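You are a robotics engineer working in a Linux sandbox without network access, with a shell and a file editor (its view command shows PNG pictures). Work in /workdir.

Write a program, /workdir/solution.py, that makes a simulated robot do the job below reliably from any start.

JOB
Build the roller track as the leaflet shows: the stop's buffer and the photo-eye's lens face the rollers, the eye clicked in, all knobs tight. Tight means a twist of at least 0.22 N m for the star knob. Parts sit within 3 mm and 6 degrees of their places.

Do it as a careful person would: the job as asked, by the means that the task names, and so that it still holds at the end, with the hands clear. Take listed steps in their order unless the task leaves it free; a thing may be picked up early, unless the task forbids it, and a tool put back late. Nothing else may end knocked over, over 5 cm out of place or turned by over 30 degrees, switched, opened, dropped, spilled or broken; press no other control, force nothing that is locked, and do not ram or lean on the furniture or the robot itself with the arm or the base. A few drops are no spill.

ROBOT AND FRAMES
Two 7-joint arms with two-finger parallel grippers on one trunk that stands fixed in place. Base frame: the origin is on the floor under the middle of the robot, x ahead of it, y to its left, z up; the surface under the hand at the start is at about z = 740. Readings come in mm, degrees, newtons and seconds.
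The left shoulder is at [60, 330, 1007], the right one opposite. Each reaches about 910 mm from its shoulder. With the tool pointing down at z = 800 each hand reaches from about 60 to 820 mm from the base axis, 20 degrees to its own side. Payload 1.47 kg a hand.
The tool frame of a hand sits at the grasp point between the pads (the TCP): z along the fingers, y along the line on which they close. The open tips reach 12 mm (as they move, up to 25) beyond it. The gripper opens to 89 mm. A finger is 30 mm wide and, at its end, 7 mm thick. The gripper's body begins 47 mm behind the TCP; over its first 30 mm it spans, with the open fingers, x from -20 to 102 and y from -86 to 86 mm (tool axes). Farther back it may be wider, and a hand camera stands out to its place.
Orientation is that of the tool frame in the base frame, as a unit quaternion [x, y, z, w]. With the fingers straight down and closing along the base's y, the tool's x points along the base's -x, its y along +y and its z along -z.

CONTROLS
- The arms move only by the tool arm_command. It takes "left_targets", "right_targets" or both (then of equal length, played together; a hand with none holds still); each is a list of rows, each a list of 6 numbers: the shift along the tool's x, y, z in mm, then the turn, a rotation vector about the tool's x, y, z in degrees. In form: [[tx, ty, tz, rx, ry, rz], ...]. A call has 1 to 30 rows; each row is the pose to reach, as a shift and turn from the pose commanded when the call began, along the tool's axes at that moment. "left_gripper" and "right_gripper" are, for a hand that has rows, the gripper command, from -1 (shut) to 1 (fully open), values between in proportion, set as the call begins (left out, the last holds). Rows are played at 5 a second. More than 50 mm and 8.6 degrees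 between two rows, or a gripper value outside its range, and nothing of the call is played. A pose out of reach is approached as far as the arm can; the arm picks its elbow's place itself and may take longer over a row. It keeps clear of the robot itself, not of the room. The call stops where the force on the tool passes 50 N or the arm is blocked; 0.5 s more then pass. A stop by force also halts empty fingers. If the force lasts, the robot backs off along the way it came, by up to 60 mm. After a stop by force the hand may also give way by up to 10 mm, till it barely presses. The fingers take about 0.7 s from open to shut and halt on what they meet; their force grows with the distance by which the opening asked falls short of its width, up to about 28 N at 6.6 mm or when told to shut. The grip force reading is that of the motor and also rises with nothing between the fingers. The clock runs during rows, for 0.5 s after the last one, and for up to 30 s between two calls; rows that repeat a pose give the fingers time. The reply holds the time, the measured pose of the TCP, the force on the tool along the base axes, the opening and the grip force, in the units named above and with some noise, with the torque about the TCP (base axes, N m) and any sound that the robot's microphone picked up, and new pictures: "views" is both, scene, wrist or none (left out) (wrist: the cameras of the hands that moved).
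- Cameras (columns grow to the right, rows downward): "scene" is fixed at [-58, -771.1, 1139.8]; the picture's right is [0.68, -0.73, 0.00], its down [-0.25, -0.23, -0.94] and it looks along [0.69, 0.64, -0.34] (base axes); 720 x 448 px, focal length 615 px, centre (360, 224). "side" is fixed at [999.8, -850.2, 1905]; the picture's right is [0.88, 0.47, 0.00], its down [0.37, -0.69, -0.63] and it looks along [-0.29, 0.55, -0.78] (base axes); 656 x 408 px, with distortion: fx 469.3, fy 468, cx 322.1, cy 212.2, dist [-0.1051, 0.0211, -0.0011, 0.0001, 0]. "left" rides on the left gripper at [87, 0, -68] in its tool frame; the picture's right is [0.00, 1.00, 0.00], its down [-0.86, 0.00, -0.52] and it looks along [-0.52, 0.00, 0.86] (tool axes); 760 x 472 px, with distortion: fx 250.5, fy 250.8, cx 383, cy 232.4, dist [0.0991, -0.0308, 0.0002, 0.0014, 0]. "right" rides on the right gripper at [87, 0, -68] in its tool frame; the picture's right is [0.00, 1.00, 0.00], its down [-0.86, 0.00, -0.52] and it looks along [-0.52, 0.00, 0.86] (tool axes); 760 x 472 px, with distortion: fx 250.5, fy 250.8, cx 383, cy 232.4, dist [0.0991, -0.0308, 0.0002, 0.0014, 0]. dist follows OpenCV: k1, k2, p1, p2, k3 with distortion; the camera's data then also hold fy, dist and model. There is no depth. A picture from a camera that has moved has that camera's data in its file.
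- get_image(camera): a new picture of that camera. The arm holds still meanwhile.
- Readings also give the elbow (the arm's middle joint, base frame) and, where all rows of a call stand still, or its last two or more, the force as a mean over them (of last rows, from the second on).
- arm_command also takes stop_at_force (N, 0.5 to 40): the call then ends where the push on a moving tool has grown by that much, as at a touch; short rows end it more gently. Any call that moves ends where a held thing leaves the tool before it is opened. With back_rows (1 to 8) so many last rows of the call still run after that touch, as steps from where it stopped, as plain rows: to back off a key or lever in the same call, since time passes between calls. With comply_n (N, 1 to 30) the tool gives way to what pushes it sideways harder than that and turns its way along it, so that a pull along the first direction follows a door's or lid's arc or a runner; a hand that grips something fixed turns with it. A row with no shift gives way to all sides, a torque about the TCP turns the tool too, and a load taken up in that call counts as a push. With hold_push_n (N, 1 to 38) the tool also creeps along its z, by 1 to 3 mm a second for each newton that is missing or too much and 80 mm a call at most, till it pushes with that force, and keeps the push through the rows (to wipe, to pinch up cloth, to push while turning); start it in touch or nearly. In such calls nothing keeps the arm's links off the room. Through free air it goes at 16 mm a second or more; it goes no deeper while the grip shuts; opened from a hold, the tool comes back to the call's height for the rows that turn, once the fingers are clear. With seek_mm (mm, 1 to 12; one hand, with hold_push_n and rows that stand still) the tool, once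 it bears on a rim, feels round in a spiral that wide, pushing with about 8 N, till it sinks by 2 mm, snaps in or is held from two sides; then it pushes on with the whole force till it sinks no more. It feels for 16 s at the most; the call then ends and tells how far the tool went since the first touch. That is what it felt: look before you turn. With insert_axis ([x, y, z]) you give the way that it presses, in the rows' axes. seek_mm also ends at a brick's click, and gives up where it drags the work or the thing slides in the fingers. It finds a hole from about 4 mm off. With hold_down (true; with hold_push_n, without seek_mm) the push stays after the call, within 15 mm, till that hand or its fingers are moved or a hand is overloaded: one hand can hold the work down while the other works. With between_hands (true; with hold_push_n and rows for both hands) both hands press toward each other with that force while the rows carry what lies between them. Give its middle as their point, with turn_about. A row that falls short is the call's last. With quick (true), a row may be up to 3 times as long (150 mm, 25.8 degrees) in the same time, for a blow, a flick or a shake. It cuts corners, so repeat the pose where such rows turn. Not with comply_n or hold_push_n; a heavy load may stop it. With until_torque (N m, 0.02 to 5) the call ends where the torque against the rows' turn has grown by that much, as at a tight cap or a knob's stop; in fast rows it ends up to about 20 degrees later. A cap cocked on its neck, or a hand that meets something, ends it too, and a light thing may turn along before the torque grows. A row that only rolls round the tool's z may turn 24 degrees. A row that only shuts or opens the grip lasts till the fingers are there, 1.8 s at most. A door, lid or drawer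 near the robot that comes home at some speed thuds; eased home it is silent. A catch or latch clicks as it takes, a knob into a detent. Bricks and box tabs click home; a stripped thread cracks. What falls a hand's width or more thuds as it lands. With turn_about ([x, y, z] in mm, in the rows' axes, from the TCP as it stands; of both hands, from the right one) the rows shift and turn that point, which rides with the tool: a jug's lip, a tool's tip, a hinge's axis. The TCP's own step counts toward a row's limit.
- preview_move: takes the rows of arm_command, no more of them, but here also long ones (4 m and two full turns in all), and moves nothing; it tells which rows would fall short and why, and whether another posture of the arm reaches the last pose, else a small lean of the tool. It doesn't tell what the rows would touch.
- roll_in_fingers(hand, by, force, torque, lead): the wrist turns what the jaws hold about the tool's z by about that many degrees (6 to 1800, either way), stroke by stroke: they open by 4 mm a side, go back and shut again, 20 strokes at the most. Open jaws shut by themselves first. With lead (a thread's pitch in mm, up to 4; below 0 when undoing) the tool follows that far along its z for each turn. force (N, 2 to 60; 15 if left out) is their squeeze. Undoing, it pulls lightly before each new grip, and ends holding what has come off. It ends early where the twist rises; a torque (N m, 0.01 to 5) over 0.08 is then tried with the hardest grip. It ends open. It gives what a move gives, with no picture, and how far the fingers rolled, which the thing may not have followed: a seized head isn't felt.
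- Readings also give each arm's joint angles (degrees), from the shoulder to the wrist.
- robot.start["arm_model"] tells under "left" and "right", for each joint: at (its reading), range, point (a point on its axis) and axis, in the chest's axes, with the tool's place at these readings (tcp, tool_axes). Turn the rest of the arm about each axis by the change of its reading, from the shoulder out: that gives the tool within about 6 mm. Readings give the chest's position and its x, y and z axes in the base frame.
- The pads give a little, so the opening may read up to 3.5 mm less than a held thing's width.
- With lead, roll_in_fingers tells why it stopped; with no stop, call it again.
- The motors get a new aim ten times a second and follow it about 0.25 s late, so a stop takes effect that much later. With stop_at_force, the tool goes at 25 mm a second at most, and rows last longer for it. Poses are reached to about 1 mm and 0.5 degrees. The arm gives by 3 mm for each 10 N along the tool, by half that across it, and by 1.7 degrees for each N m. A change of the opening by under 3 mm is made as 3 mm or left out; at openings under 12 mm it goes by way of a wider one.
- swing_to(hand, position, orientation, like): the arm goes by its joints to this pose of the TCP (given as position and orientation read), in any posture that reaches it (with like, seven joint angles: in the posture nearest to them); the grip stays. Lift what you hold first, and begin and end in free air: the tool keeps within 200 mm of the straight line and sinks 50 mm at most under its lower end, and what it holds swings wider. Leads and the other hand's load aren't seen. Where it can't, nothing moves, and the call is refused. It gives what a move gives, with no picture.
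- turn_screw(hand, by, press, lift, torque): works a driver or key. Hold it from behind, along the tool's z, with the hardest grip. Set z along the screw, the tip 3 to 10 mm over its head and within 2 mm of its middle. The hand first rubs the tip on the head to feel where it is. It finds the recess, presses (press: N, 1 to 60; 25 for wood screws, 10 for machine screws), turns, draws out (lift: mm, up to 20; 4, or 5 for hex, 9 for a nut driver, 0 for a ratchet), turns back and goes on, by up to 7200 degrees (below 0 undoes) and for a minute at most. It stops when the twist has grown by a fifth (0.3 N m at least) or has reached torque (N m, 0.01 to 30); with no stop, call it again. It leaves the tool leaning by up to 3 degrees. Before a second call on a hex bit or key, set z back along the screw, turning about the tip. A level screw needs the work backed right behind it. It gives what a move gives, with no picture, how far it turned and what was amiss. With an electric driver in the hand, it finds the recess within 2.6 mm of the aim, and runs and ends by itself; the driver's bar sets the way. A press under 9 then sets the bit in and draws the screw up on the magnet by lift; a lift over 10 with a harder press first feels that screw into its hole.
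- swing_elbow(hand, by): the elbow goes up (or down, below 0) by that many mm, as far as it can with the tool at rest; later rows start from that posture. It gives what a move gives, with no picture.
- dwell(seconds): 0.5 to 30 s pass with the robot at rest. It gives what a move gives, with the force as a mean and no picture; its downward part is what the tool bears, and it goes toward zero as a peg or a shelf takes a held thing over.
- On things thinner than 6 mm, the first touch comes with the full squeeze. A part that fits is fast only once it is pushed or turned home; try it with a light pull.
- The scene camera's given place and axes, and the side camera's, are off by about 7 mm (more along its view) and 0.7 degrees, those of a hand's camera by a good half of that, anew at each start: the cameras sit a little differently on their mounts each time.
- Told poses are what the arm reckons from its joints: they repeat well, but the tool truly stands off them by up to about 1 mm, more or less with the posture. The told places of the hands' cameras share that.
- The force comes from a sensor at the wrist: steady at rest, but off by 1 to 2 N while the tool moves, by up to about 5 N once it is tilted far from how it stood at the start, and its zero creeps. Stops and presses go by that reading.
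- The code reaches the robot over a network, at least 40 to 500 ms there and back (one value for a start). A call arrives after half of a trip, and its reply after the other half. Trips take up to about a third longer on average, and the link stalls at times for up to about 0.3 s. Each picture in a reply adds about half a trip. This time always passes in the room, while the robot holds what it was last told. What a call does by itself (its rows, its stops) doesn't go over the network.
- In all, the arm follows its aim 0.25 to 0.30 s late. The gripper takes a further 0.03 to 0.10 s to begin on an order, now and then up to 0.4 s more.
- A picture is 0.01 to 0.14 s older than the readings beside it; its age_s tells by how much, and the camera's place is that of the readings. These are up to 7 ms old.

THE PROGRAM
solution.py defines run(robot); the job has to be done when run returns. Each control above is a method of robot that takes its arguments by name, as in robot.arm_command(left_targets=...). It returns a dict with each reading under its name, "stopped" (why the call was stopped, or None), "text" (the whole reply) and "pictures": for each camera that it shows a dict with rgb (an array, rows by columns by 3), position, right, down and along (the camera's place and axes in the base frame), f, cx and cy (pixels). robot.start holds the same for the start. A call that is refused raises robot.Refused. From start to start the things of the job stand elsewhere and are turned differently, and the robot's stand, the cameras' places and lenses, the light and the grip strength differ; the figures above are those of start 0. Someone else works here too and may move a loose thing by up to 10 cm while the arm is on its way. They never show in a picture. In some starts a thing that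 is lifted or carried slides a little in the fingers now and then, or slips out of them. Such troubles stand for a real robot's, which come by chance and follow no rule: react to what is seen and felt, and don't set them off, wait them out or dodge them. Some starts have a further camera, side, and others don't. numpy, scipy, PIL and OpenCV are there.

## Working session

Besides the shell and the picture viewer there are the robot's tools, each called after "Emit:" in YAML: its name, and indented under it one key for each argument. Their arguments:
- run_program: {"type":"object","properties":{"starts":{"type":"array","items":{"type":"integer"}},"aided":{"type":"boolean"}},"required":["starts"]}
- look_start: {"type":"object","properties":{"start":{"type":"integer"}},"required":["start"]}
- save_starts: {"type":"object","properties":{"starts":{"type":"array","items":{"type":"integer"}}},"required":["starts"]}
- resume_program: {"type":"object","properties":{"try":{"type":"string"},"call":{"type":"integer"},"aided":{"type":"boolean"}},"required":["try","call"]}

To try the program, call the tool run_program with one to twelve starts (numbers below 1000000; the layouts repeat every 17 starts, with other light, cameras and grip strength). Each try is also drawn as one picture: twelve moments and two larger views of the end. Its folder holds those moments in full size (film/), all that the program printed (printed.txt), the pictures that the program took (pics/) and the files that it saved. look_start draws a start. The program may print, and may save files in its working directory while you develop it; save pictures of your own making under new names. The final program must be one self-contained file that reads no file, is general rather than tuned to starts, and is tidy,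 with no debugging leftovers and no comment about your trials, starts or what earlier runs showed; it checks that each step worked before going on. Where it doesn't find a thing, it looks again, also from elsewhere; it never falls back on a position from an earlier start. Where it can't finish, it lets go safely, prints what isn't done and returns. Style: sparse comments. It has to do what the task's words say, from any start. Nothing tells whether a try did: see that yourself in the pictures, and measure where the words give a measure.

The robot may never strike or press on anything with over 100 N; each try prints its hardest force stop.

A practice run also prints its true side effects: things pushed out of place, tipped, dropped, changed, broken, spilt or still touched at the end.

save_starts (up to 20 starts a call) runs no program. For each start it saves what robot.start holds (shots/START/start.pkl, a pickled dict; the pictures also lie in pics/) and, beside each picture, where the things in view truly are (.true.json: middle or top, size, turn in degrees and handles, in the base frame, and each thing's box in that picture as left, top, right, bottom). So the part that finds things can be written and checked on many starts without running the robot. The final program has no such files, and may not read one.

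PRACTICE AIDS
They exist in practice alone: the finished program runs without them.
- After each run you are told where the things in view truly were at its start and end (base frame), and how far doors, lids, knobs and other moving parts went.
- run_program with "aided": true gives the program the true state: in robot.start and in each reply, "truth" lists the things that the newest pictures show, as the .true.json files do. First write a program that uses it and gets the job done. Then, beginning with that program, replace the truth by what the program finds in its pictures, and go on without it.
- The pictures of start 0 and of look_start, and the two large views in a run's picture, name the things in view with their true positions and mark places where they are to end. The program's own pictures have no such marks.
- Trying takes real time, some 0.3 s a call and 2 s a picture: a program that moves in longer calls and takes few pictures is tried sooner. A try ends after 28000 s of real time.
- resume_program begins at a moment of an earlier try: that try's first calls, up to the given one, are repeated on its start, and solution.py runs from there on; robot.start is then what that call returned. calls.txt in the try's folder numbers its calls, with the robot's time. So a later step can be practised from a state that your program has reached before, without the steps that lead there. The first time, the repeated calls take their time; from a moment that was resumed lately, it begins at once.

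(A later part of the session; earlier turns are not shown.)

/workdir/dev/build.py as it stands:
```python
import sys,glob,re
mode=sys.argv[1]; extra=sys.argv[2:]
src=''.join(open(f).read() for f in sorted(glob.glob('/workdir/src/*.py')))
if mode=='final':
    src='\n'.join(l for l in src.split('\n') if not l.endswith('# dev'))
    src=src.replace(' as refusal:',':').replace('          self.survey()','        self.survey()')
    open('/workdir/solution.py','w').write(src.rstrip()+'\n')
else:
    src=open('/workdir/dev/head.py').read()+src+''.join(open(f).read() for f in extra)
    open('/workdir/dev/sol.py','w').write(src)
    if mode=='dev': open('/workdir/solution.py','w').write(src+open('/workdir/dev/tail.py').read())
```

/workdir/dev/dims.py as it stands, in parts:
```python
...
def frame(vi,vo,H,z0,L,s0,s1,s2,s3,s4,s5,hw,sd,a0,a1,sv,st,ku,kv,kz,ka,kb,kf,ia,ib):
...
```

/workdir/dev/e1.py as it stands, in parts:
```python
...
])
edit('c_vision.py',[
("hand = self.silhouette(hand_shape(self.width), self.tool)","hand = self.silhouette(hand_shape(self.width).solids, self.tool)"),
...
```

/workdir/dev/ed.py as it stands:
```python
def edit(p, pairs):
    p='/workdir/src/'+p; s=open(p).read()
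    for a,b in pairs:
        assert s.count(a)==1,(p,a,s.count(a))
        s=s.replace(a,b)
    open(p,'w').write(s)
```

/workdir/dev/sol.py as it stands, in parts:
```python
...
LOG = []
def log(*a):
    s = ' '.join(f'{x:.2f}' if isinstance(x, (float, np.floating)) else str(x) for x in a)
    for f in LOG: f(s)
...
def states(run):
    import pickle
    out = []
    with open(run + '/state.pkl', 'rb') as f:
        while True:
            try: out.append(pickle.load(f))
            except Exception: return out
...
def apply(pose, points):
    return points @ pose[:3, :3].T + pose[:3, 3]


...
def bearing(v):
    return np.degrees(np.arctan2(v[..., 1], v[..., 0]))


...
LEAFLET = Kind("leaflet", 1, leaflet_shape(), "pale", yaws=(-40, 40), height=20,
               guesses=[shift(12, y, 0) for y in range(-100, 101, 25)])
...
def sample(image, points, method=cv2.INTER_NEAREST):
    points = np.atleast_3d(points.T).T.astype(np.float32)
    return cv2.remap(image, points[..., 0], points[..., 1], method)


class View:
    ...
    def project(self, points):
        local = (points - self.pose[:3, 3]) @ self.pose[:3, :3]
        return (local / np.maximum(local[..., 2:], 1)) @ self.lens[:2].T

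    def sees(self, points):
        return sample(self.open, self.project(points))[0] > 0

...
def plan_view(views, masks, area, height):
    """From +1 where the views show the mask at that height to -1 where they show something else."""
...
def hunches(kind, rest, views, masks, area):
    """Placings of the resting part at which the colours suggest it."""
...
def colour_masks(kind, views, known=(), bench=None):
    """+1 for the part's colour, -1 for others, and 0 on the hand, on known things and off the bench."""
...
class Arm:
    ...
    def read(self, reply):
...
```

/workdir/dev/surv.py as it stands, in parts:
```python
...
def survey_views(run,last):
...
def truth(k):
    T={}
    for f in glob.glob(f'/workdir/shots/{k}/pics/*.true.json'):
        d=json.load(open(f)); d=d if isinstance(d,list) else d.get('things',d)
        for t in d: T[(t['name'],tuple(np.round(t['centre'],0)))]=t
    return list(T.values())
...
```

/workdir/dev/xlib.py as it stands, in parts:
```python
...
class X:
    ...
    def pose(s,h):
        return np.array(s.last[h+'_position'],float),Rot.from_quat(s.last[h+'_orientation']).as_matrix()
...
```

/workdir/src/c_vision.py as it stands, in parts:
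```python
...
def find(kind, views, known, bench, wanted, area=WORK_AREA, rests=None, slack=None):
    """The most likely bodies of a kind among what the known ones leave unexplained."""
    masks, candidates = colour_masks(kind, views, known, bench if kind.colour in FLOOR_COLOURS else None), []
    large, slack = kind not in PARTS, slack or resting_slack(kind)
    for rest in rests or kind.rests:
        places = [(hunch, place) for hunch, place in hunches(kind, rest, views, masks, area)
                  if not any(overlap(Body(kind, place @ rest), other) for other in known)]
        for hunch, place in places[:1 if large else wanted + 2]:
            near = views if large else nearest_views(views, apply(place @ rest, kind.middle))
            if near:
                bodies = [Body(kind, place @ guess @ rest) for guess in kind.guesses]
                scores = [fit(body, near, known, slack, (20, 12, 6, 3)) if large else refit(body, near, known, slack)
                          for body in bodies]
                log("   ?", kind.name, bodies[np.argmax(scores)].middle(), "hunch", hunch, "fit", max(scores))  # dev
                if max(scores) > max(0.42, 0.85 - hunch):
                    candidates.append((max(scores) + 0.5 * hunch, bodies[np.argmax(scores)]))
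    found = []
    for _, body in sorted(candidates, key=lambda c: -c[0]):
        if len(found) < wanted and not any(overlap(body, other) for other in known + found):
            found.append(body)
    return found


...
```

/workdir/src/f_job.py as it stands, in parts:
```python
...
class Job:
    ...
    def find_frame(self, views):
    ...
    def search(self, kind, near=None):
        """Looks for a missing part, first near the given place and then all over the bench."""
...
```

View /workdir/runs/014_start134/film.png

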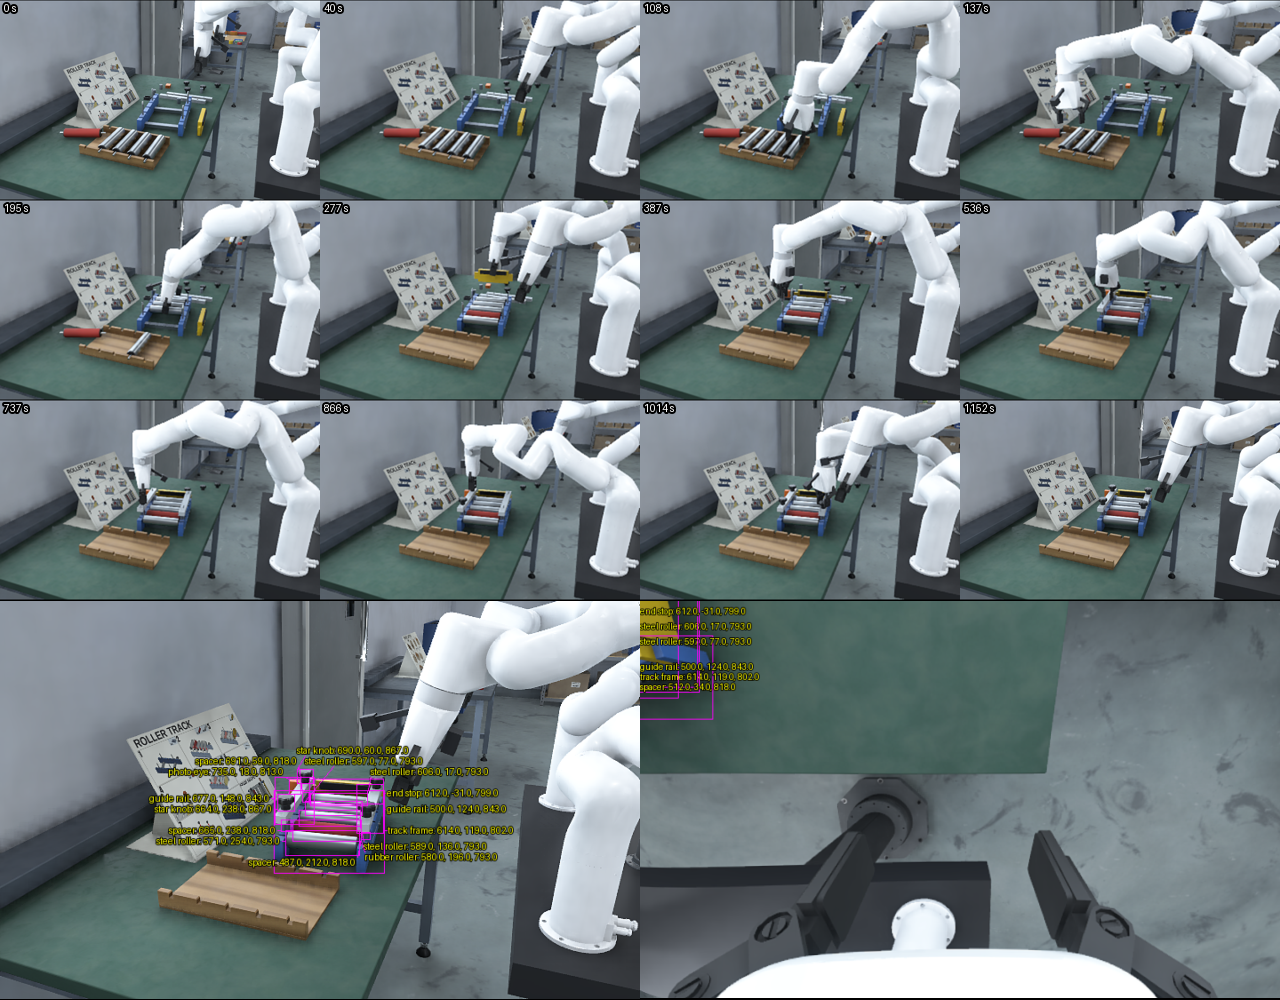

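View /workdir/v/l1.png

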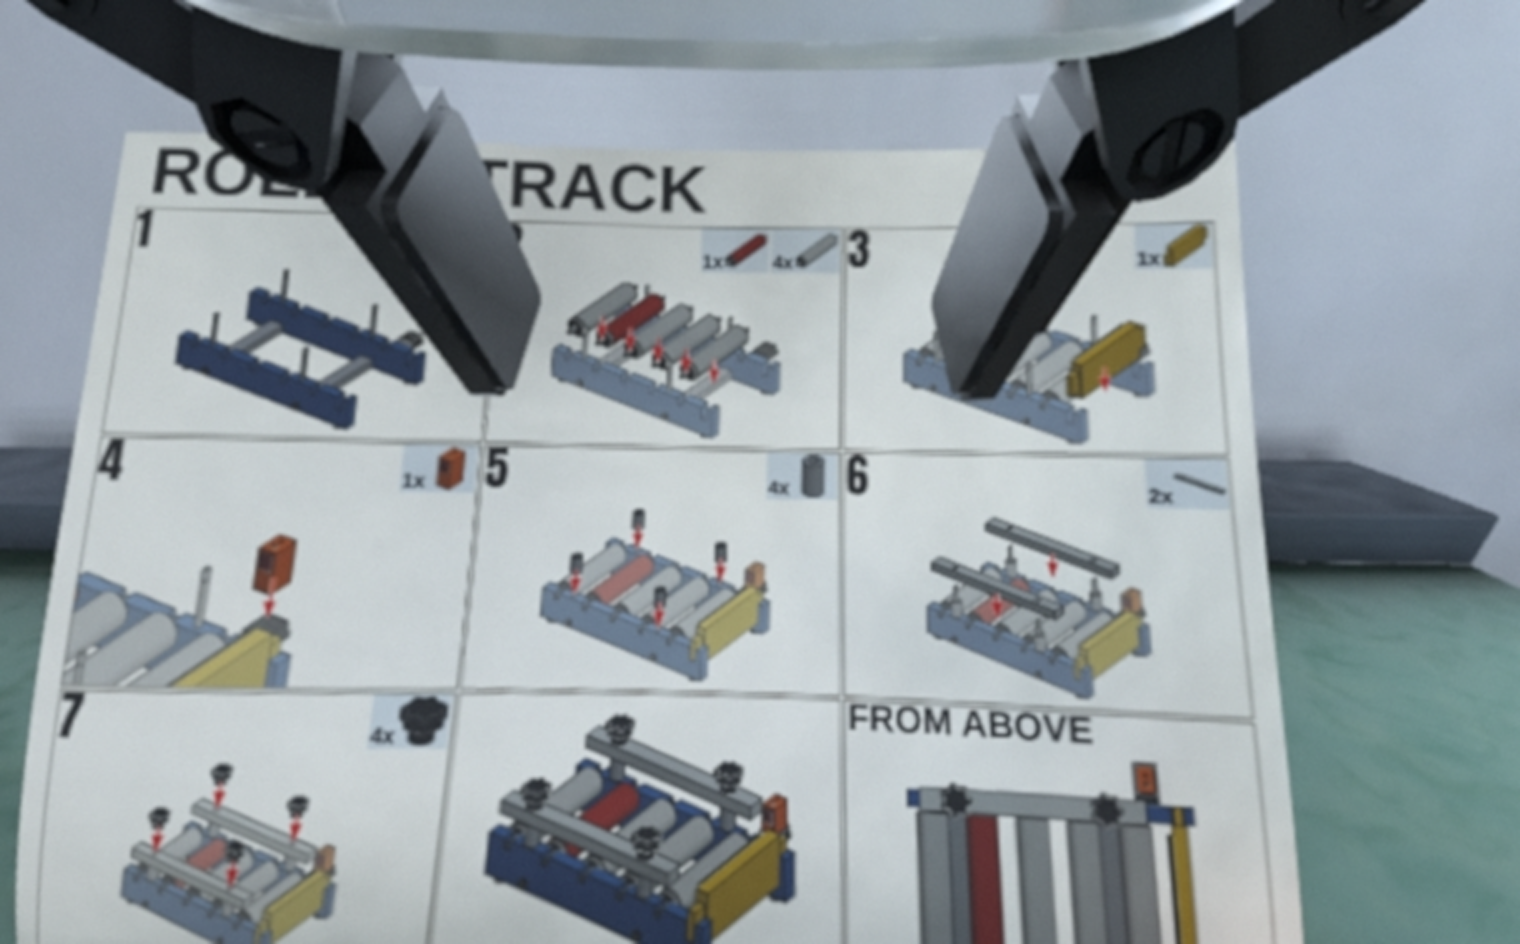

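```bash
cd /workdir && ls -la v; ls dev; python3 -c "
import json,glob
for f in glob.glob('shots/0/pics/*scene.true.json'): print(open(f).read()[:900])"
```

```text
total 13512
drwxr-xr-x  2 agent agent    4096 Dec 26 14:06 .
drwxr-xr-x 11 agent agent    4096 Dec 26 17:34 ..
-rw-r--r--  1 agent agent 1405209 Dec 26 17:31 a.png
-rw-r--r--  1 agent agent 1411290 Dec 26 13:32 b.png
-rw-r--r--  1 agent agent 1484114 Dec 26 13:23 l1.png
-rw-r--r--  1 agent agent 1425044 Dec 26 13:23 l2.png
-rw-r--r--  1 agent agent 3023697 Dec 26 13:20 m0.png
-rw-r--r--  1 agent agent 3037549 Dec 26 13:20 m1.png
-rw-r--r--  1 agent agent 2025596 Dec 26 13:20 m2.png
D1.pkl
D2.pkl
at.py
build.py
cal1.py
cal2.py
calib.py
det.pkl
det2.pkl
dfit.py
dims.py
e1.py
e2.py
e3.py
e4.py
e5.py
ed.py
edge.py
geo.py
head.py
inh.py
inh2.py
lay.py
lg
mont.py
off.py
pics.py
prep.pkl
prep.py
rec.py
s1.txt
s2.txt
simplan.py
simrest.py
sol.py
summ.py
surv
surv.py
t.py
tail.py
v
x1.py
x2.py
x3.py
xlib.py
{"time_s": 0.0, "things": [{"name": "track frame", "centre": [562.0, 77.0, 802.0], "size": [340.0, 247.0, 125.0], "yaw": -91.0, "tilt": 0, "foot_top_z": [740.0, 865.0], "box": [122, 155, 337, 285]}, {"name": "steel roller", "centre": [599.0, 388.0, 770.0], "size": [37.0, 198.0, 37.0], "yaw": 8.0, "tilt": 0, "foot_top_z": [751.0, 789.0], "box": [130, 173, 193, 196]}, {"name": "rubber roller", "centre": [799.0, 453.0, 759.0], "size": [37.0, 198.0, 37.0], "yaw": -150.0, "tilt": 0, "foot_top_z": [740.0, 777.0], "box": [187, 160, 258, 178]}, {"name": "steel roller", "centre": [480.0, 372.0, 770.0], "size": [37.0, 198.0, 37.0], "yaw": 8.0, "tilt": 0, "foot_top_z": [751.0, 789.0], "box": [80, 186, 142, 214]}, {"name": "steel roller", "centre": [658.0, 396.0, 770.0], "size": [37.0, 198.0, 37.0], "yaw": 8.0, "tilt": 0, "foot_top_z":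 [751.0, 789.0], "box": [153, 167, 211, 188]}, {"name": "steel ro
```

```bash
cd /workdir/dev && cat > leaf.py <<'EOF'
from surv import *
import re
runs={}
for d in sorted(glob.glob('/workdir/runs/01[234]_start*')): runs[int(d.split('start')[1])%17]=d
ims=[]
for k in range(17):
    d=runs[k]; st=states(d)[-1][2]; P=[b[1] for b in st['bodies'] if b[0]=='leaflet'][0]
    m=re.search(r'\[(\d+) \d+\] have',open(d+'/log.txt').read())
    j,views=survey_views(d,int(m[1]))
    u,w=np.meshgrid(np.linspace(210,-210,300),np.linspace(1,0,210))
    pts=apply(P,np.stack([149*w,u,6+257*w],-1))
    c=[(v.sees(pts[::10,::10].reshape(-1,3)).mean()**3*abs(cv2.contourArea(np.float32(v.project(pts[[0,0,-1,-1],[0,-1,-1,0]]).clip(-50,800)))),i) for i,v in enumerate(views)]
    v=views[max(c)[1]]
    ims.append(sample(v.rgb,v.project(pts),cv2.INTER_CUBIC)[...,::-1])
ims+= [ims[0]*0]*3
cv2.imwrite('/workdir/v/a.png',np.vstack([np.hstack(ims[i:i+5]) for i in range(0,20,5)]))
EOF
python3 leaf.py
```

```text
Traceback (most recent call last):
  File "/workdir/dev/leaf.py", line 7, in <module>
    d=runs[k]; st=states(d)[-1][2]; P=[b[1] for b in st['bodies'] if b[0]=='leaflet'][0]
                                      ~~~~~~~~~~~~~~~~~~~~~~~~~~~~~~~~~~~~~~~~~~~~~~~^^^
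IndexError: list index out of range
```

```bash
cd /workdir && for d in runs/01[234]_*; do echo $d $(grep -h "have leaflet\|have roller rack" $d/log.txt | cut -d']' -f2,3 | tr -s ' ' | tr '\n' ' ') $(grep -h "? leaflet" $d/log.txt | awk '{print $(NF-2), $NF}' | sort -k2 | tail -1); done
```

```text
runs/012_start73 have leaflet [933.57 10.11 873.09] -3.53 have roller rack [643.3 388.92 758.3 ] 5.66 0.33 0.87
runs/012_start75 have leaflet [936.86 56.67 872.94] -2.15 have roller rack [561.17 337.47 758.36] 4.62 0.32 0.87
runs/012_start78 have leaflet [872.7 -63.48 873. ] -7.84 have roller rack [607.94 297.35 758.33] 171.81 0.30 0.90
runs/012_start81 have leaflet [930.66 93.64 873.1 ] 2.96 have roller rack [561.98 456.01 758.34] 176.18 0.30 0.91
runs/012_start82 have leaflet [971.91 209.96 873.17] -0.69 have roller rack [649.98 471.08 758.45] 22.01 0.29 0.93
runs/012_start83 have leaflet [923.91 140.03 873.01] -1.26 have roller rack [650.31 435.77 758.23] 0.19 0.29 0.90
runs/012_start84 have leaflet [819.27 -17.54 872.85] 16.08 have roller rack [450.15 361.72 758.25] 174.39 0.42 0.88
runs/012_start88 have leaflet [ 960.06 -120.96 873.02] -0.24 have roller rack [624.83 325.22 758.1 ] 0.02 0.37 0.91
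runs/013_start103 have leaflet [849.1 119.96 873.01] 4.89 have roller rack [550.24 412.2 758.36] 169.17 0.34 0.90
runs/013_start106 have leaflet [931.86 115.22 873.07] -5.97 have roller rack [563.06 491.21 758.08] 178.56 0.30 0.90
runs/013_start108 have leaflet [899.08 49.09 873.06] 3.64 have roller rack [590.69 337.88 758.2 ] 164.62 0.29 0.92
runs/013_start109 have leaflet [935.93 57.13 872.97] -1.94 have roller rack [560.02 337.5 758.18] 4.76 0.31 0.77
runs/013_start110 have leaflet [882.2 -32.86 873. ] -11.33 have roller rack [512.81 328.2 758.27] 172.89 0.30 0.83
runs/013_start111 have leaflet [815.79 169.55 873.06] -6.73 have roller rack [470.99 474.29 758.3 ] 0.74 0.32 0.89
runs/013_start113 have leaflet [886.43 59.12 873.04] -3.67 have roller rack [555.62 385.25 758.21] 3.89 0.31 0.85
runs/013_start114 have leaflet [792.87 101.07 873.05] -0.07 have roller rack [599.39 437.39 758.39] 5.44 0.36 0.83
runs/014_start119 have leaflet [842.11 9.94 873. ] -1.57 have roller rack [599.16 387.94 758.3 ] 7.77 0.38 0.91
runs/014_start121 have roller rack [591.94 313.65 758.44] 176.47 0.34 0.36
runs/014_start122 have leaflet [ 960.35 -120.67 873. ] -0.33 have roller rack [625.52 325.48 758.15] -0.00 0.37 0.87
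runs/014_start124 have leaflet [932.59 8.94 872.98] -3.74 have roller rack [643.2 388.08 758.29] 5.53 0.32 0.93
runs/014_start129 have leaflet [872.64 -63.2 873.02] -7.98 have roller rack [608.07 297.59 758.33] 171.73 0.31 0.90
runs/014_start132 have leaflet [930.05 92.88 873.02] 2.91 have roller rack [561.6 454.99 758.34] 176.08 0.29 0.82
runs/014_start133 have leaflet [971.91 209.57 873.05] -0.53 have roller rack [649.65 470.49 758.29] 22.05 0.29 0.92
runs/014_start134 have leaflet [923.36 140. 872.99] -1.21 have roller rack [649.86 435.2 758.34] 0.21 0.31 0.85
```

```bash
cd /workdir && grep -h "? leaflet\|have track" runs/014_start121/log.txt; cd dev; cat > leaf2.py <<'EOF'
from surv import *
import re
d='/workdir/runs/014_start121'
m=re.search(r'\[(\d+) \d+\] have',open(d+'/log.txt').read())
j,views=survey_views(d,int(m[1])); j.find_frame(views); x,y=j.frame.pose[:2,3]
masks=colour_masks(LEAFLET,views,j.bodies)
area=(np.array([x + 100, y - 400]), np.array([x + 600, y + 400]))
for h,p in hunches(LEAFLET,LEAFLET.rests[0],views,masks,area)[:6]: print(h,p[:3,3],bearing(p[:,0]))
print([t for t in truth(2) if 'eaf' in t['name']])
pl=plan_view(views,masks,area,745)
ims=[v.rgb[...,::-1] for v in views[2:]]
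im=np.vstack([np.hstack([cv2.resize(i,None,fx=.45,fy=.45) for i in ims[k:k+4]]) for k in (0,4,8)])
p=cv2.cvtColor(np.uint8((pl+1)*127),8); im[:p.shape[0],:p.shape[1]]=p
cv2.imwrite('/workdir/v/a.png',im)
EOF
python3 leaf2.py
```

```text
[33 69]    ? leaflet [892.71 -96.94 873.04] hunch 0.34 fit 0.36
[33 69] have track frame [508.66 -53.9  805.9 ] -86.93
0.3440522 [828.89 -35.12   0.  ] 36.0
0.3376298 [ 780.89 -101.12    0.  ] 6.000000000000001
0.32533526 [777.89 -62.12   0.  ] 6.000000000000001
0.2728818 [ 789.89 -176.12    0.  ] 6.000000000000001
0.264673 [ 876.89 -185.12    0.  ] -36.0
0.2534661 [ 852.89 -221.12    0.  ] -36.0
[]
```

View /workdir/v/a.png

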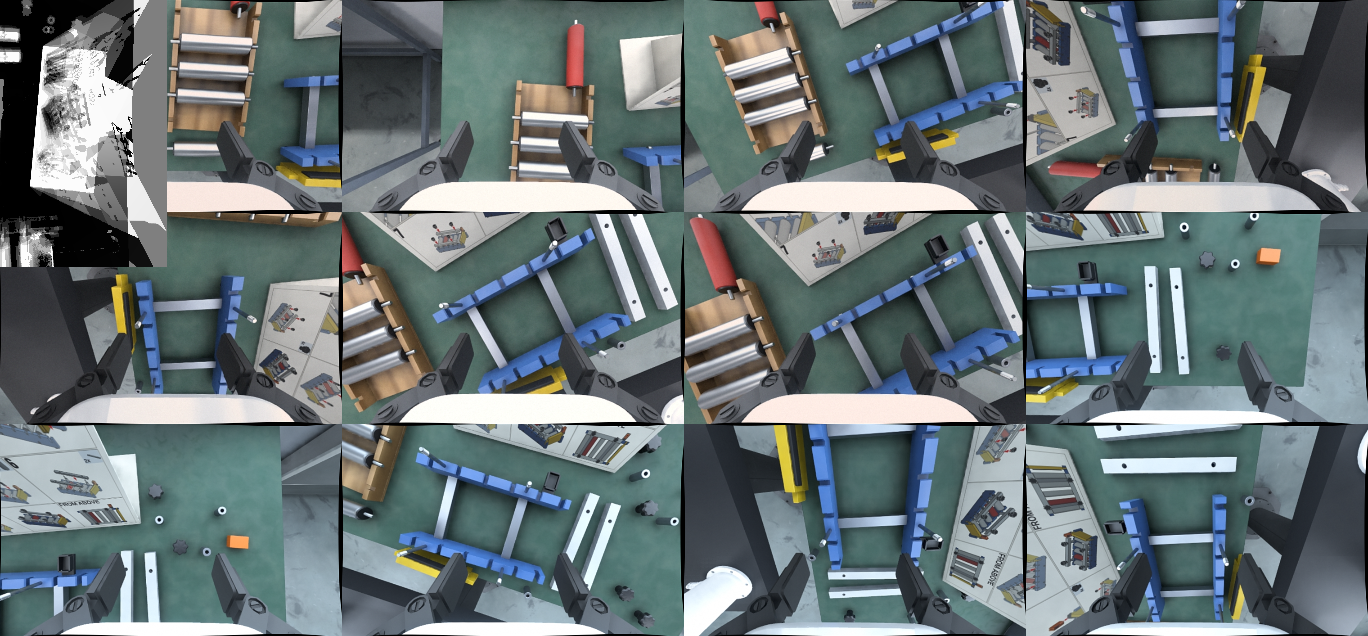

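```bash
cd /workdir/dev && python3 - <<'EOF'
from ed import edit
edit('c_vision.py',[("places[:1 if large else wanted + 2]","places[:wanted + 3]")])
EOF
python3 build.py dev; python3 - <<'EOF'
import re
s=open('leaf.py').read()
s=s.replace("P=[b[1] for b in st['bodies'] if b[0]=='leaflet'][0]","P=([b[1] for b in st['bodies'] if b[0]=='leaflet']+[None])[0]").replace("    u,w=np","    if P is None:\n        j.find_frame(views); x,y=j.frame.pose[:2,3]; t=time.time(); LOG[:]=[print]; P=find(LEAFLET, views, j.bodies, None, 1, (np.array([x + 100, y - 400]), np.array([x + 600, y + 400])))[0].pose; LOG[:]=[]; print(time.time()-t)\n    u,w=np")
open('leaf.py','w').write(s)
EOF
python3 leaf.py
```

```text
   ? leaflet [892.71 -96.94 873.04] hunch 0.34 fit 0.36
   ? leaflet [792.82 -98.91 873.04] hunch 0.34 fit 0.89
   ? leaflet [792.83 -98.89 873.04] hunch 0.33 fit 0.89
   ? leaflet [792.83 -98.91 873.04] hunch 0.27 fit 0.89
2.2708168029785156
```

View /workdir/v/a.png

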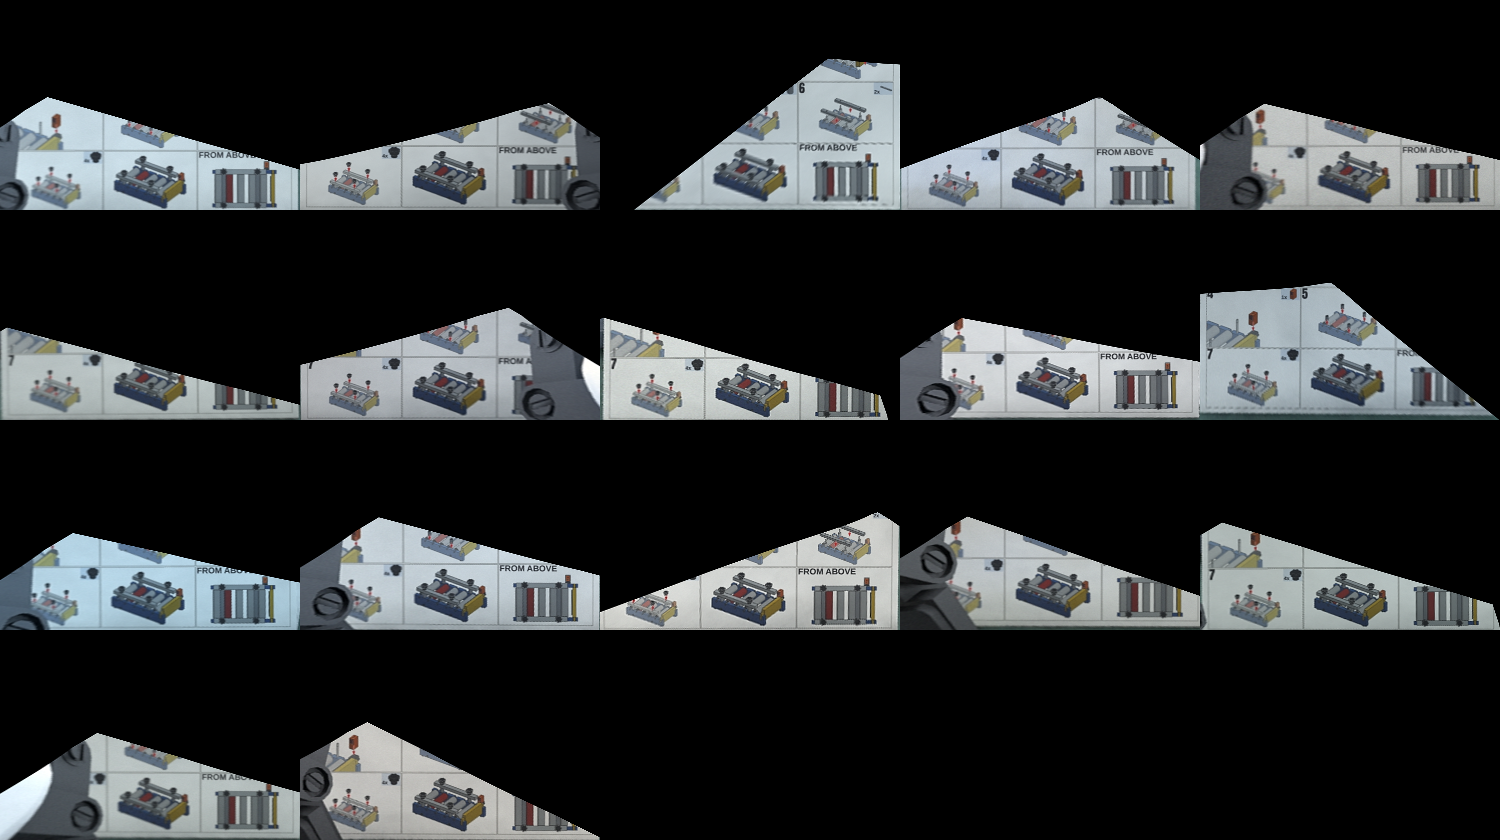

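Emit:
run_program:
  starts: [135,123,125,128,120,126,130,131]

```text
start 135: the program ran to its end; ended at 1406 s after 719 calls; force stops 0; side effects: none; picture: runs/015_start135/film.png
truly, at the start (base frame, mm): track frame middle [517.0, 21.0, 802.0], turned -92.0 degrees; steel roller middle [667.0, 369.0, 759.0], turned 8.0 degrees; rubber roller middle [570.0, 350.0, 770.0], turned -6.0 degrees; steel roller middle [285.0, 433.0, 759.0], turned -4.0 degrees; steel roller middle [510.0, 355.0, 770.0], turned -6.0 degrees; steel roller middle [390.0, 367.0, 770.0], turned -6.0 degrees; end stop middle [327.0, 81.0, 773.0], turned -170.0 degrees; guide rail middle [470.0, -227.0, 749.0], turned 10.0 degrees; spacer middle [342.0, -94.0, 756.0], turned 59.0 degrees; spacer middle [395.0, -355.0, 756.0], turned -169.0 degrees; guide rail middle [719.0, -345.0, 749.0], turned 177.0 degrees; spacer middle [333.0, -335.0, 756.0], turned -65.0 degrees; spacer middle [354.0, -453.0, 756.0], turned 72.0 degrees; photo-eye middle [689.0, -470.0, 750.0], turned 143.0 degrees; star knob middle [573.0, -551.0, 755.0], turned 73.0 degrees; star knob middle [431.0, -467.0, 755.0], turned 32.0 degrees
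truly, at the end (base frame, mm): track frame middle [516.0, 21.0, 802.0], turned -92.0 degrees; steel roller middle [492.0, -19.0, 793.0], turned 88.0 degrees; rubber roller middle [495.0, 102.0, 793.0], turned -92.0 degrees; steel roller middle [494.0, 41.0, 793.0], turned -92.0 degrees; steel roller middle [498.0, 161.0, 793.0], turned -92.0 degrees; steel roller middle [490.0, -79.0, 793.0], turned -92.0 degrees; end stop middle [487.0, -128.0, 799.0], turned -92.0 degrees; guide rail middle [404.0, 45.0, 843.0], turned 88.0 degrees; spacer middle [401.0, -45.0, 818.0], turned 102.0 degrees; spacer middle [587.0, 129.0, 818.0], turned 162.0 degrees; guide rail middle [584.0, 38.0, 843.0], turned -92.0 degrees; spacer middle [408.0, 135.0, 818.0], turned 36.0 degrees; spacer middle [580.0, -51.0, 818.0], turned 70.0 degrees; photo-eye middle [616.0, -101.0, 813.0], turned -92.0 degrees; star knob middle [580.0, -52.0, 867.0], turned 109.0 degrees; star knob middle [400.0, -45.0, 867.0], turned 67.0 degrees
0 the steel roller slipped out
6 the photo-eye does not go in
7 the spacer slipped out
15 the star knob is no longer between the fingers

start 123: the program ran to its end; ended at 1137 s after 586 calls; force stops 0; side effects: none; picture: runs/015_start123/film.png
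truly, at the start (base frame, mm): track frame middle [634.0, 138.0, 802.0], turned -95.0 degrees; steel roller middle [563.0, 492.0, 770.0], turned -1.0 degrees; rubber roller middle [683.0, 489.0, 770.0], turned -1.0 degrees; steel roller middle [443.0, 495.0, 770.0], turned -1.0 degrees; steel roller middle [386.0, 507.0, 759.0], turned 175.0 degrees; steel roller middle [503.0, 493.0, 770.0], turned -1.0 degrees; end stop middle [431.0, 164.0, 773.0], turned -11.0 degrees; guide rail middle [570.0, -99.0, 749.0], turned 3.0 degrees; spacer middle [412.0, -26.0, 756.0], turned -72.0 degrees; spacer middle [560.0, -374.0, 756.0], turned -170.0 degrees; guide rail middle [524.0, -190.0, 749.0], turned -7.0 degrees; spacer middle [759.0, -77.0, 756.0], turned 59.0 degrees; spacer middle [552.0, -332.0, 756.0], turned -134.0 degrees; photo-eye middle [719.0, -160.0, 750.0], turned -132.0 degrees; star knob middle [625.0, -277.0, 755.0], turned -4.0 degrees; star knob middle [442.0, -315.0, 755.0], turned 66.0 degrees
truly, at the end (base frame, mm): track frame middle [634.0, 138.0, 802.0], turned -95.0 degrees; steel roller middle [602.0, 40.0, 793.0], turned 86.0 degrees; rubber roller middle [616.0, 219.0, 793.0], turned -95.0 degrees; steel roller middle [613.0, 159.0, 793.0], turned -95.0 degrees; steel roller middle [622.0, 279.0, 793.0], turned 86.0 degrees; steel roller middle [608.0, 100.0, 793.0], turned -94.0 degrees; end stop middle [598.0, -9.0, 799.0], turned -94.0 degrees; guide rail middle [523.0, 166.0, 843.0], turned 86.0 degrees; spacer middle [709.0, 242.0, 818.0], turned -31.0 degrees; spacer middle [530.0, 256.0, 818.0], turned -68.0 degrees; guide rail middle [702.0, 152.0, 843.0], turned -95.0 degrees; spacer middle [695.0, 63.0, 818.0], turned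 70.0 degrees; spacer middle [516.0, 77.0, 818.0], turned -138.0 degrees; photo-eye middle [729.0, 12.0, 813.0], turned -94.0 degrees; star knob middle [529.0, 256.0, 867.0], turned 48.0 degrees; star knob middle [515.0, 77.0, 867.0], turned 83.0 degrees
12 the guide rail was not where it had been

start 125: the program ran to its end; ended at 1393 s after 733 calls; force stops 0; side effects: none; picture: runs/015_start125/film.png
truly, at the start (base frame, mm): track frame middle [621.0, 12.0, 802.0], turned -94.0 degrees; steel roller middle [591.0, 338.0, 770.0], turned -15.0 degrees; rubber roller middle [706.0, 306.0, 770.0], turned -15.0 degrees; steel roller middle [475.0, 370.0, 770.0], turned -15.0 degrees; steel roller middle [648.0, 322.0, 770.0], turned -15.0 degrees; steel roller middle [533.0, 354.0, 770.0], turned -15.0 degrees; end stop middle [409.0, -71.0, 773.0], turned -4.0 degrees; guide rail middle [566.0, -246.0, 749.0], turned 5.0 degrees; spacer middle [743.0, -400.0, 756.0], turned -146.0 degrees; spacer middle [659.0, -195.0, 756.0], turned -175.0 degrees; guide rail middle [567.0, -321.0, 749.0], turned -6.0 degrees; spacer middle [439.0, -437.0, 756.0], turned -178.0 degrees; spacer middle [397.0, -275.0, 756.0], turned -75.0 degrees; photo-eye middle [847.0, -272.0, 750.0], turned -74.0 degrees; star knob middle [691.0, -486.0, 755.0], turned -139.0 degrees; star knob middle [558.0, -414.0, 755.0], turned 133.0 degrees
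truly, at the end (base frame, mm): track frame middle [621.0, 12.0, 802.0], turned -94.0 degrees; steel roller middle [600.0, 33.0, 793.0], turned -93.0 degrees; rubber roller middle [602.0, 94.0, 793.0], turned -94.0 degrees; steel roller middle [591.0, -86.0, 793.0], turned -94.0 degrees; steel roller middle [607.0, 153.0, 793.0], turned -94.0 degrees; steel roller middle [596.0, -26.0, 793.0], turned -93.0 degrees; end stop middle [589.0, -135.0, 799.0], turned -93.0 degrees; guide rail middle [688.0, 28.0, 843.0], turned 87.0 degrees; spacer middle [695.0, 118.0, 818.0], turned -150.0 degrees; spacer middle [503.0, -51.0, 818.0], turned 78.0 degrees; guide rail middle [510.0, 38.0, 843.0], turned 86.0 degrees; spacer middle [683.0, -62.0, 818.0], turned -152.0 degrees; spacer middle [515.0, 129.0, 818.0], turned -134.0 degrees; photo-eye middle [718.0, -112.0, 813.0], turned -93.0 degrees; star knob middle [683.0, -62.0, 867.0], turned -120.0 degrees; star knob middle [514.0, 129.0, 867.0], turned 163.0 degrees
1 the steel roller slipped out
6 the photo-eye is no longer between the fingers
16 the star knob does not go in

start 128: the program ran to its end; ended at 1170 s after 526 calls; force stops 0; side effects: none; picture: runs/015_start128/film.png
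truly, at the start (base frame, mm): track frame middle [524.0, 120.0, 802.0], turned -89.0 degrees; steel roller middle [471.0, 473.0, 770.0], turned 1.0 degrees; rubber roller middle [668.0, 516.0, 759.0], turned 160.0 degrees; steel roller middle [351.0, 472.0, 770.0], turned 1.0 degrees; steel roller middle [531.0, 474.0, 770.0], turned 1.0 degrees; steel roller middle [411.0, 473.0, 770.0], turned 1.0 degrees; end stop middle [330.0, 198.0, 773.0], turned 15.0 degrees; guide rail middle [453.0, -127.0, 749.0], turned 8.0 degrees; spacer middle [383.0, -271.0, 756.0], turned -165.0 degrees; spacer middle [547.0, -403.0, 756.0], turned -113.0 degrees; guide rail middle [462.0, -210.0, 749.0], turned -9.0 degrees; spacer middle [732.0, -406.0, 756.0], turned -148.0 degrees; spacer middle [327.0, -322.0, 756.0], turned 19.0 degrees; photo-eye middle [576.0, -285.0, 750.0], turned -8.0 degrees; star knob middle [404.0, -332.0, 755.0], turned -158.0 degrees; star knob middle [472.0, -316.0, 755.0], turned 101.0 degrees
truly, at the end (base frame, mm): track frame middle [523.0, 120.0, 802.0], turned -89.0 degrees; steel roller middle [500.0, 140.0, 793.0], turned -89.0 degrees; rubber roller middle [498.0, 199.0, 793.0], turned 91.0 degrees; steel roller middle [502.0, 19.0, 793.0], turned -89.0 degrees; steel roller middle [498.0, 259.0, 793.0], turned -89.0 degrees; steel roller middle [501.0, 79.0, 793.0], turned -89.0 degrees; end stop middle [504.0, -30.0, 799.0], turned -89.0 degrees; guide rail middle [410.0, 138.0, 843.0], turned 91.0 degrees; spacer middle [408.0, 228.0, 818.0], turned -179.0 degrees; spacer middle [592.0, 51.0, 818.0], turned -98.0 degrees; guide rail middle [590.0, 142.0, 843.0], turned -89.0 degrees; spacer middle [588.0, 231.0, 818.0], turned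 -147.0 degrees; spacer middle [412.0, 47.0, 818.0], turned 106.0 degrees; photo-eye middle [630.0, 3.0, 813.0], turned -89.0 degrees; star knob middle [411.0, 48.0, 867.0], turned -150.0 degrees; star knob middle [408.0, 228.0, 867.0], turned 143.0 degrees

start 120: the program ran to its end; ended at 1176 s after 548 calls; force stops 0; side effects: none; picture: runs/015_start120/film.png
truly, at the start (base frame, mm): track frame middle [564.0, 64.0, 802.0], turned -87.0 degrees; steel roller middle [550.0, 411.0, 770.0], turned -11.0 degrees; rubber roller middle [748.0, 419.0, 762.0], turned -68.0 degrees; steel roller middle [432.0, 434.0, 770.0], turned -11.0 degrees; steel roller middle [609.0, 400.0, 770.0], turned -11.0 degrees; steel roller middle [491.0, 423.0, 770.0], turned -11.0 degrees; end stop middle [385.0, 101.0, 773.0], turned 9.0 degrees; guide rail middle [500.0, -164.0, 749.0], turned 3.0 degrees; spacer middle [685.0, -315.0, 756.0], turned 62.0 degrees; spacer middle [696.0, -200.0, 756.0], turned -4.0 degrees; guide rail middle [519.0, -251.0, 749.0], turned 13.0 degrees; spacer middle [343.0, -243.0, 756.0], turned 59.0 degrees; spacer middle [428.0, -408.0, 756.0], turned 118.0 degrees; photo-eye middle [422.0, -336.0, 750.0], turned 7.0 degrees; star knob middle [426.0, -468.0, 755.0], turned 91.0 degrees; star knob middle [624.0, -359.0, 755.0], turned 81.0 degrees
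truly, at the end (base frame, mm): track frame middle [564.0, 63.0, 802.0], turned -87.0 degrees; steel roller middle [534.0, 202.0, 793.0], turned -87.0 degrees; rubber roller middle [536.0, 143.0, 793.0], turned -87.0 degrees; steel roller middle [545.0, -37.0, 793.0], turned -87.0 degrees; steel roller middle [539.0, 82.0, 793.0], turned -87.0 degrees; steel roller middle [543.0, 23.0, 793.0], turned -87.0 degrees; end stop middle [547.0, -86.0, 799.0], turned -87.0 degrees; guide rail middle [630.0, 87.0, 843.0], turned 93.0 degrees; spacer middle [634.0, -4.0, 818.0], turned 65.0 degrees; spacer middle [625.0, 177.0, 818.0], turned 29.0 degrees; guide rail middle [450.0, 78.0, 843.0], turned 93.0 degrees; spacer middle [446.0, 168.0, 818.0], turned 92.0 degrees; spacer middle [454.0, -12.0, 818.0], turned -164.0 degrees; photo-eye middle [674.0, -50.0, 813.0], turned -87.0 degrees; star knob middle [454.0, -12.0, 867.0], turned 117.0 degrees; star knob middle [445.0, 168.0, 867.0], turned 108.0 degrees

start 126: the program ran to its end; ended at 1175 s after 539 calls; force stops 0; side effects: none; picture: runs/015_start126/film.png
truly, at the start (base frame, mm): track frame middle [625.0, -21.0, 802.0], turned -88.0 degrees; steel roller middle [561.0, 337.0, 770.0], turned 5.0 degrees; rubber roller middle [681.0, 347.0, 770.0], turned 5.0 degrees; steel roller middle [442.0, 327.0, 770.0], turned 5.0 degrees; steel roller middle [772.0, 344.0, 759.0], turned -5.0 degrees; steel roller middle [502.0, 332.0, 770.0], turned 5.0 degrees; end stop middle [434.0, 74.0, 773.0], turned 11.0 degrees; guide rail middle [557.0, -257.0, 749.0], turned 0.0 degrees; spacer middle [408.0, -397.0, 756.0], turned -73.0 degrees; spacer middle [558.0, -396.0, 756.0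], turned 45.0 degrees; guide rail middle [570.0, -299.0, 749.0], turned 0.0 degrees; spacer middle [590.0, -558.0, 756.0], turned -54.0 degrees; spacer middle [759.0, -295.0, 756.0], turned -127.0 degrees; photo-eye middle [835.0, -204.0, 750.0], turned -68.0 degrees; star knob middle [466.0, -390.0, 755.0], turned 115.0 degrees; star knob middle [458.0, -461.0, 755.0], turned -143.0 degrees
truly, at the end (base frame, mm): track frame middle [624.0, -22.0, 802.0], turned -88.0 degrees; steel roller middle [605.0, -122.0, 793.0], turned 92.0 degrees; rubber roller middle [597.0, 57.0, 793.0], turned 92.0 degrees; steel roller middle [601.0, -2.0, 793.0], turned 92.0 degrees; steel roller middle [597.0, 117.0, 793.0], turned -88.0 degrees; steel roller middle [603.0, -62.0, 793.0], turned 92.0 degrees; end stop middle [606.0, -172.0, 799.0], turned -88.0 degrees; guide rail middle [690.0, 0.0, 843.0], turned 92.0 degrees; spacer middle [508.0, 85.0, 818.0], turned -25.0 degrees; spacer middle [514.0, -95.0, 818.0], turned 107.0 degrees; guide rail middle [511.0, -5.0, 843.0], turned 92.0 degrees; spacer middle [692.0, -90.0, 818.0], turned -22.0 degrees; spacer middle [687.0, 91.0, 818.0], turned -109.0 degrees; photo-eye middle [733.0, -136.0, 813.0], turned -88.0 degrees; star knob middle [513.0, -95.0, 867.0], turned 135.0 degrees; star knob middle [507.0, 85.0, 867.0], turned -105.0 degrees

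start 130: the program ran to its end; ended at 1149 s after 562 calls; force stops 0; side effects: none; picture: runs/015_start130/film.png
truly, at the start (base frame, mm): track frame middle [609.0, 79.0, 802.0], turned -91.0 degrees; steel roller middle [555.0, 385.0, 770.0], turned 4.0 degrees; rubber roller middle [806.0, 440.0, 759.0], turned 165.0 degrees; steel roller middle [436.0, 377.0, 770.0], turned 4.0 degrees; steel roller middle [615.0, 389.0, 770.0], turned 4.0 degrees; steel roller middle [496.0, 381.0, 770.0], turned 4.0 degrees; end stop middle [453.0, 120.0, 773.0], turned 179.0 degrees; guide rail middle [534.0, -166.0, 749.0], turned 176.0 degrees; spacer middle [634.0, -412.0, 756.0], turned -161.0 degrees; spacer middle [456.0, -371.0, 756.0], turned -98.0 degrees; guide rail middle [570.0, -249.0, 749.0], turned 0.0 degrees; spacer middle [843.0, -233.0, 756.0], turned 141.0 degrees; spacer middle [411.0, -300.0, 756.0], turned -102.0 degrees; photo-eye middle [720.0, -145.0, 750.0], turned 86.0 degrees; star knob middle [731.0, -427.0, 755.0], turned -1.0 degrees; star knob middle [572.0, -325.0, 755.0], turned 80.0 degrees
truly, at the end (base frame, mm): track frame middle [609.0, 78.0, 802.0], turned -91.0 degrees; steel roller middle [585.0, 39.0, 793.0], turned -91.0 degrees; rubber roller middle [587.0, 159.0, 793.0], turned -91.0 degrees; steel roller middle [589.0, 218.0, 793.0], turned -91.0 degrees; steel roller middle [584.0, -21.0, 793.0], turned -91.0 degrees; steel roller middle [587.0, 98.0, 793.0], turned -91.0 degrees; end stop middle [583.0, -71.0, 799.0], turned -91.0 degrees; guide rail middle [676.0, 97.0, 843.0], turned 89.0 degrees; spacer middle [674.0, 8.0, 818.0], turned -146.0 degrees; spacer middle [498.0,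 191.0, 818.0], turned -55.0 degrees; guide rail middle [497.0, 101.0, 843.0], turned 89.0 degrees; spacer middle [678.0, 188.0, 818.0], turned -145.0 degrees; spacer middle [495.0, 11.0, 818.0], turned -88.0 degrees; photo-eye middle [711.0, -42.0, 813.0], turned -91.0 degrees; star knob middle [678.0, 187.0, 867.0], turned 34.0 degrees; star knob middle [498.0, 190.0, 867.0], turned 99.0 degrees
16 the star knob was not where it had been

start 131: the program ran to its end; ended at 1372 s after 715 calls; force stops 0; side effects: none; picture: runs/015_start131/film.png
truly, at the start (base frame, mm): track frame middle [538.0, 120.0, 802.0], turned -85.0 degrees; steel roller middle [599.0, 437.0, 770.0], turned 5.0 degrees; rubber roller middle [795.0, 512.0, 759.0], turned 173.0 degrees; steel roller middle [479.0, 425.0, 770.0], turned 5.0 degrees; steel roller middle [658.0, 442.0, 770.0], turned 5.0 degrees; steel roller middle [539.0, 431.0, 770.0], turned 5.0 degrees; end stop middle [350.0, 83.0, 773.0], turned 5.0 degrees; guide rail middle [466.0, -109.0, 749.0], turned 5.0 degrees; spacer middle [352.0, -49.0, 756.0], turned 113.0 degrees; spacer middle [300.0, -184.0, 756.0], turned -37.0 degrees; guide rail middle [474.0, -187.0, 749.0], turned -3.0 degrees; spacer middle [298.0, -21.0, 756.0], turned -133.0 degrees; spacer middle [655.0, -110.0, 756.0], turned -123.0 degrees; photo-eye middle [555.0, -429.0, 750.0], turned -12.0 degrees; star knob middle [368.0, -406.0, 755.0], turned 73.0 degrees; star knob middle [444.0, -342.0, 755.0], turned 46.0 degrees
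truly, at the end (base frame, mm): track frame middle [538.0, 120.0, 802.0], turned -85.0 degrees; steel roller middle [514.0, 138.0, 793.0], turned -85.0 degrees; rubber roller middle [508.0, 198.0, 793.0], turned 95.0 degrees; steel roller middle [523.0, 19.0, 793.0], turned -85.0 degrees; steel roller middle [518.0, 78.0, 793.0], turned -85.0 degrees; steel roller middle [504.0, 257.0, 793.0], turned -85.0 degrees; end stop middle [526.0, -31.0, 799.0], turned -85.0 degrees; guide rail middle [424.0, 130.0, 843.0], turned 95.0 degrees; spacer middle [430.0, 40.0, 818.0], turned 163.0 degrees; spacer middle [417.0, 220.0, 818.0], turned 26.0 degrees; guide rail middle [603.0, 144.0, 843.0], turned -85.0 degrees; spacer middle [596.0, 235.0, 818.0], turned -85.0 degrees; spacer middle [610.0, 55.0, 818.0], turned -133.0 degrees; photo-eye middle [651.0, 10.0, 813.0], turned -86.0 degrees; star knob middle [610.0, 55.0, 867.0], turned 99.0 degrees; star knob middle [416.0, 221.0, 867.0], turned 91.0 degrees
1 the steel roller slipped out
13 the star knob slipped out
16 the fingers missed the star knob
16 the fingers missed the star knob
16 the fingers missed the star knob
16 the fingers missed the star knob
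16 the star knob does not sit right
16 the fingers missed the star knob
16 the fingers missed the star knob
16 the fingers missed the star knob
16 the fingers missed the star knob
16 the fingers missed the star knob
Stopped, as the fingers missed the star knob. Not done: star knob
```

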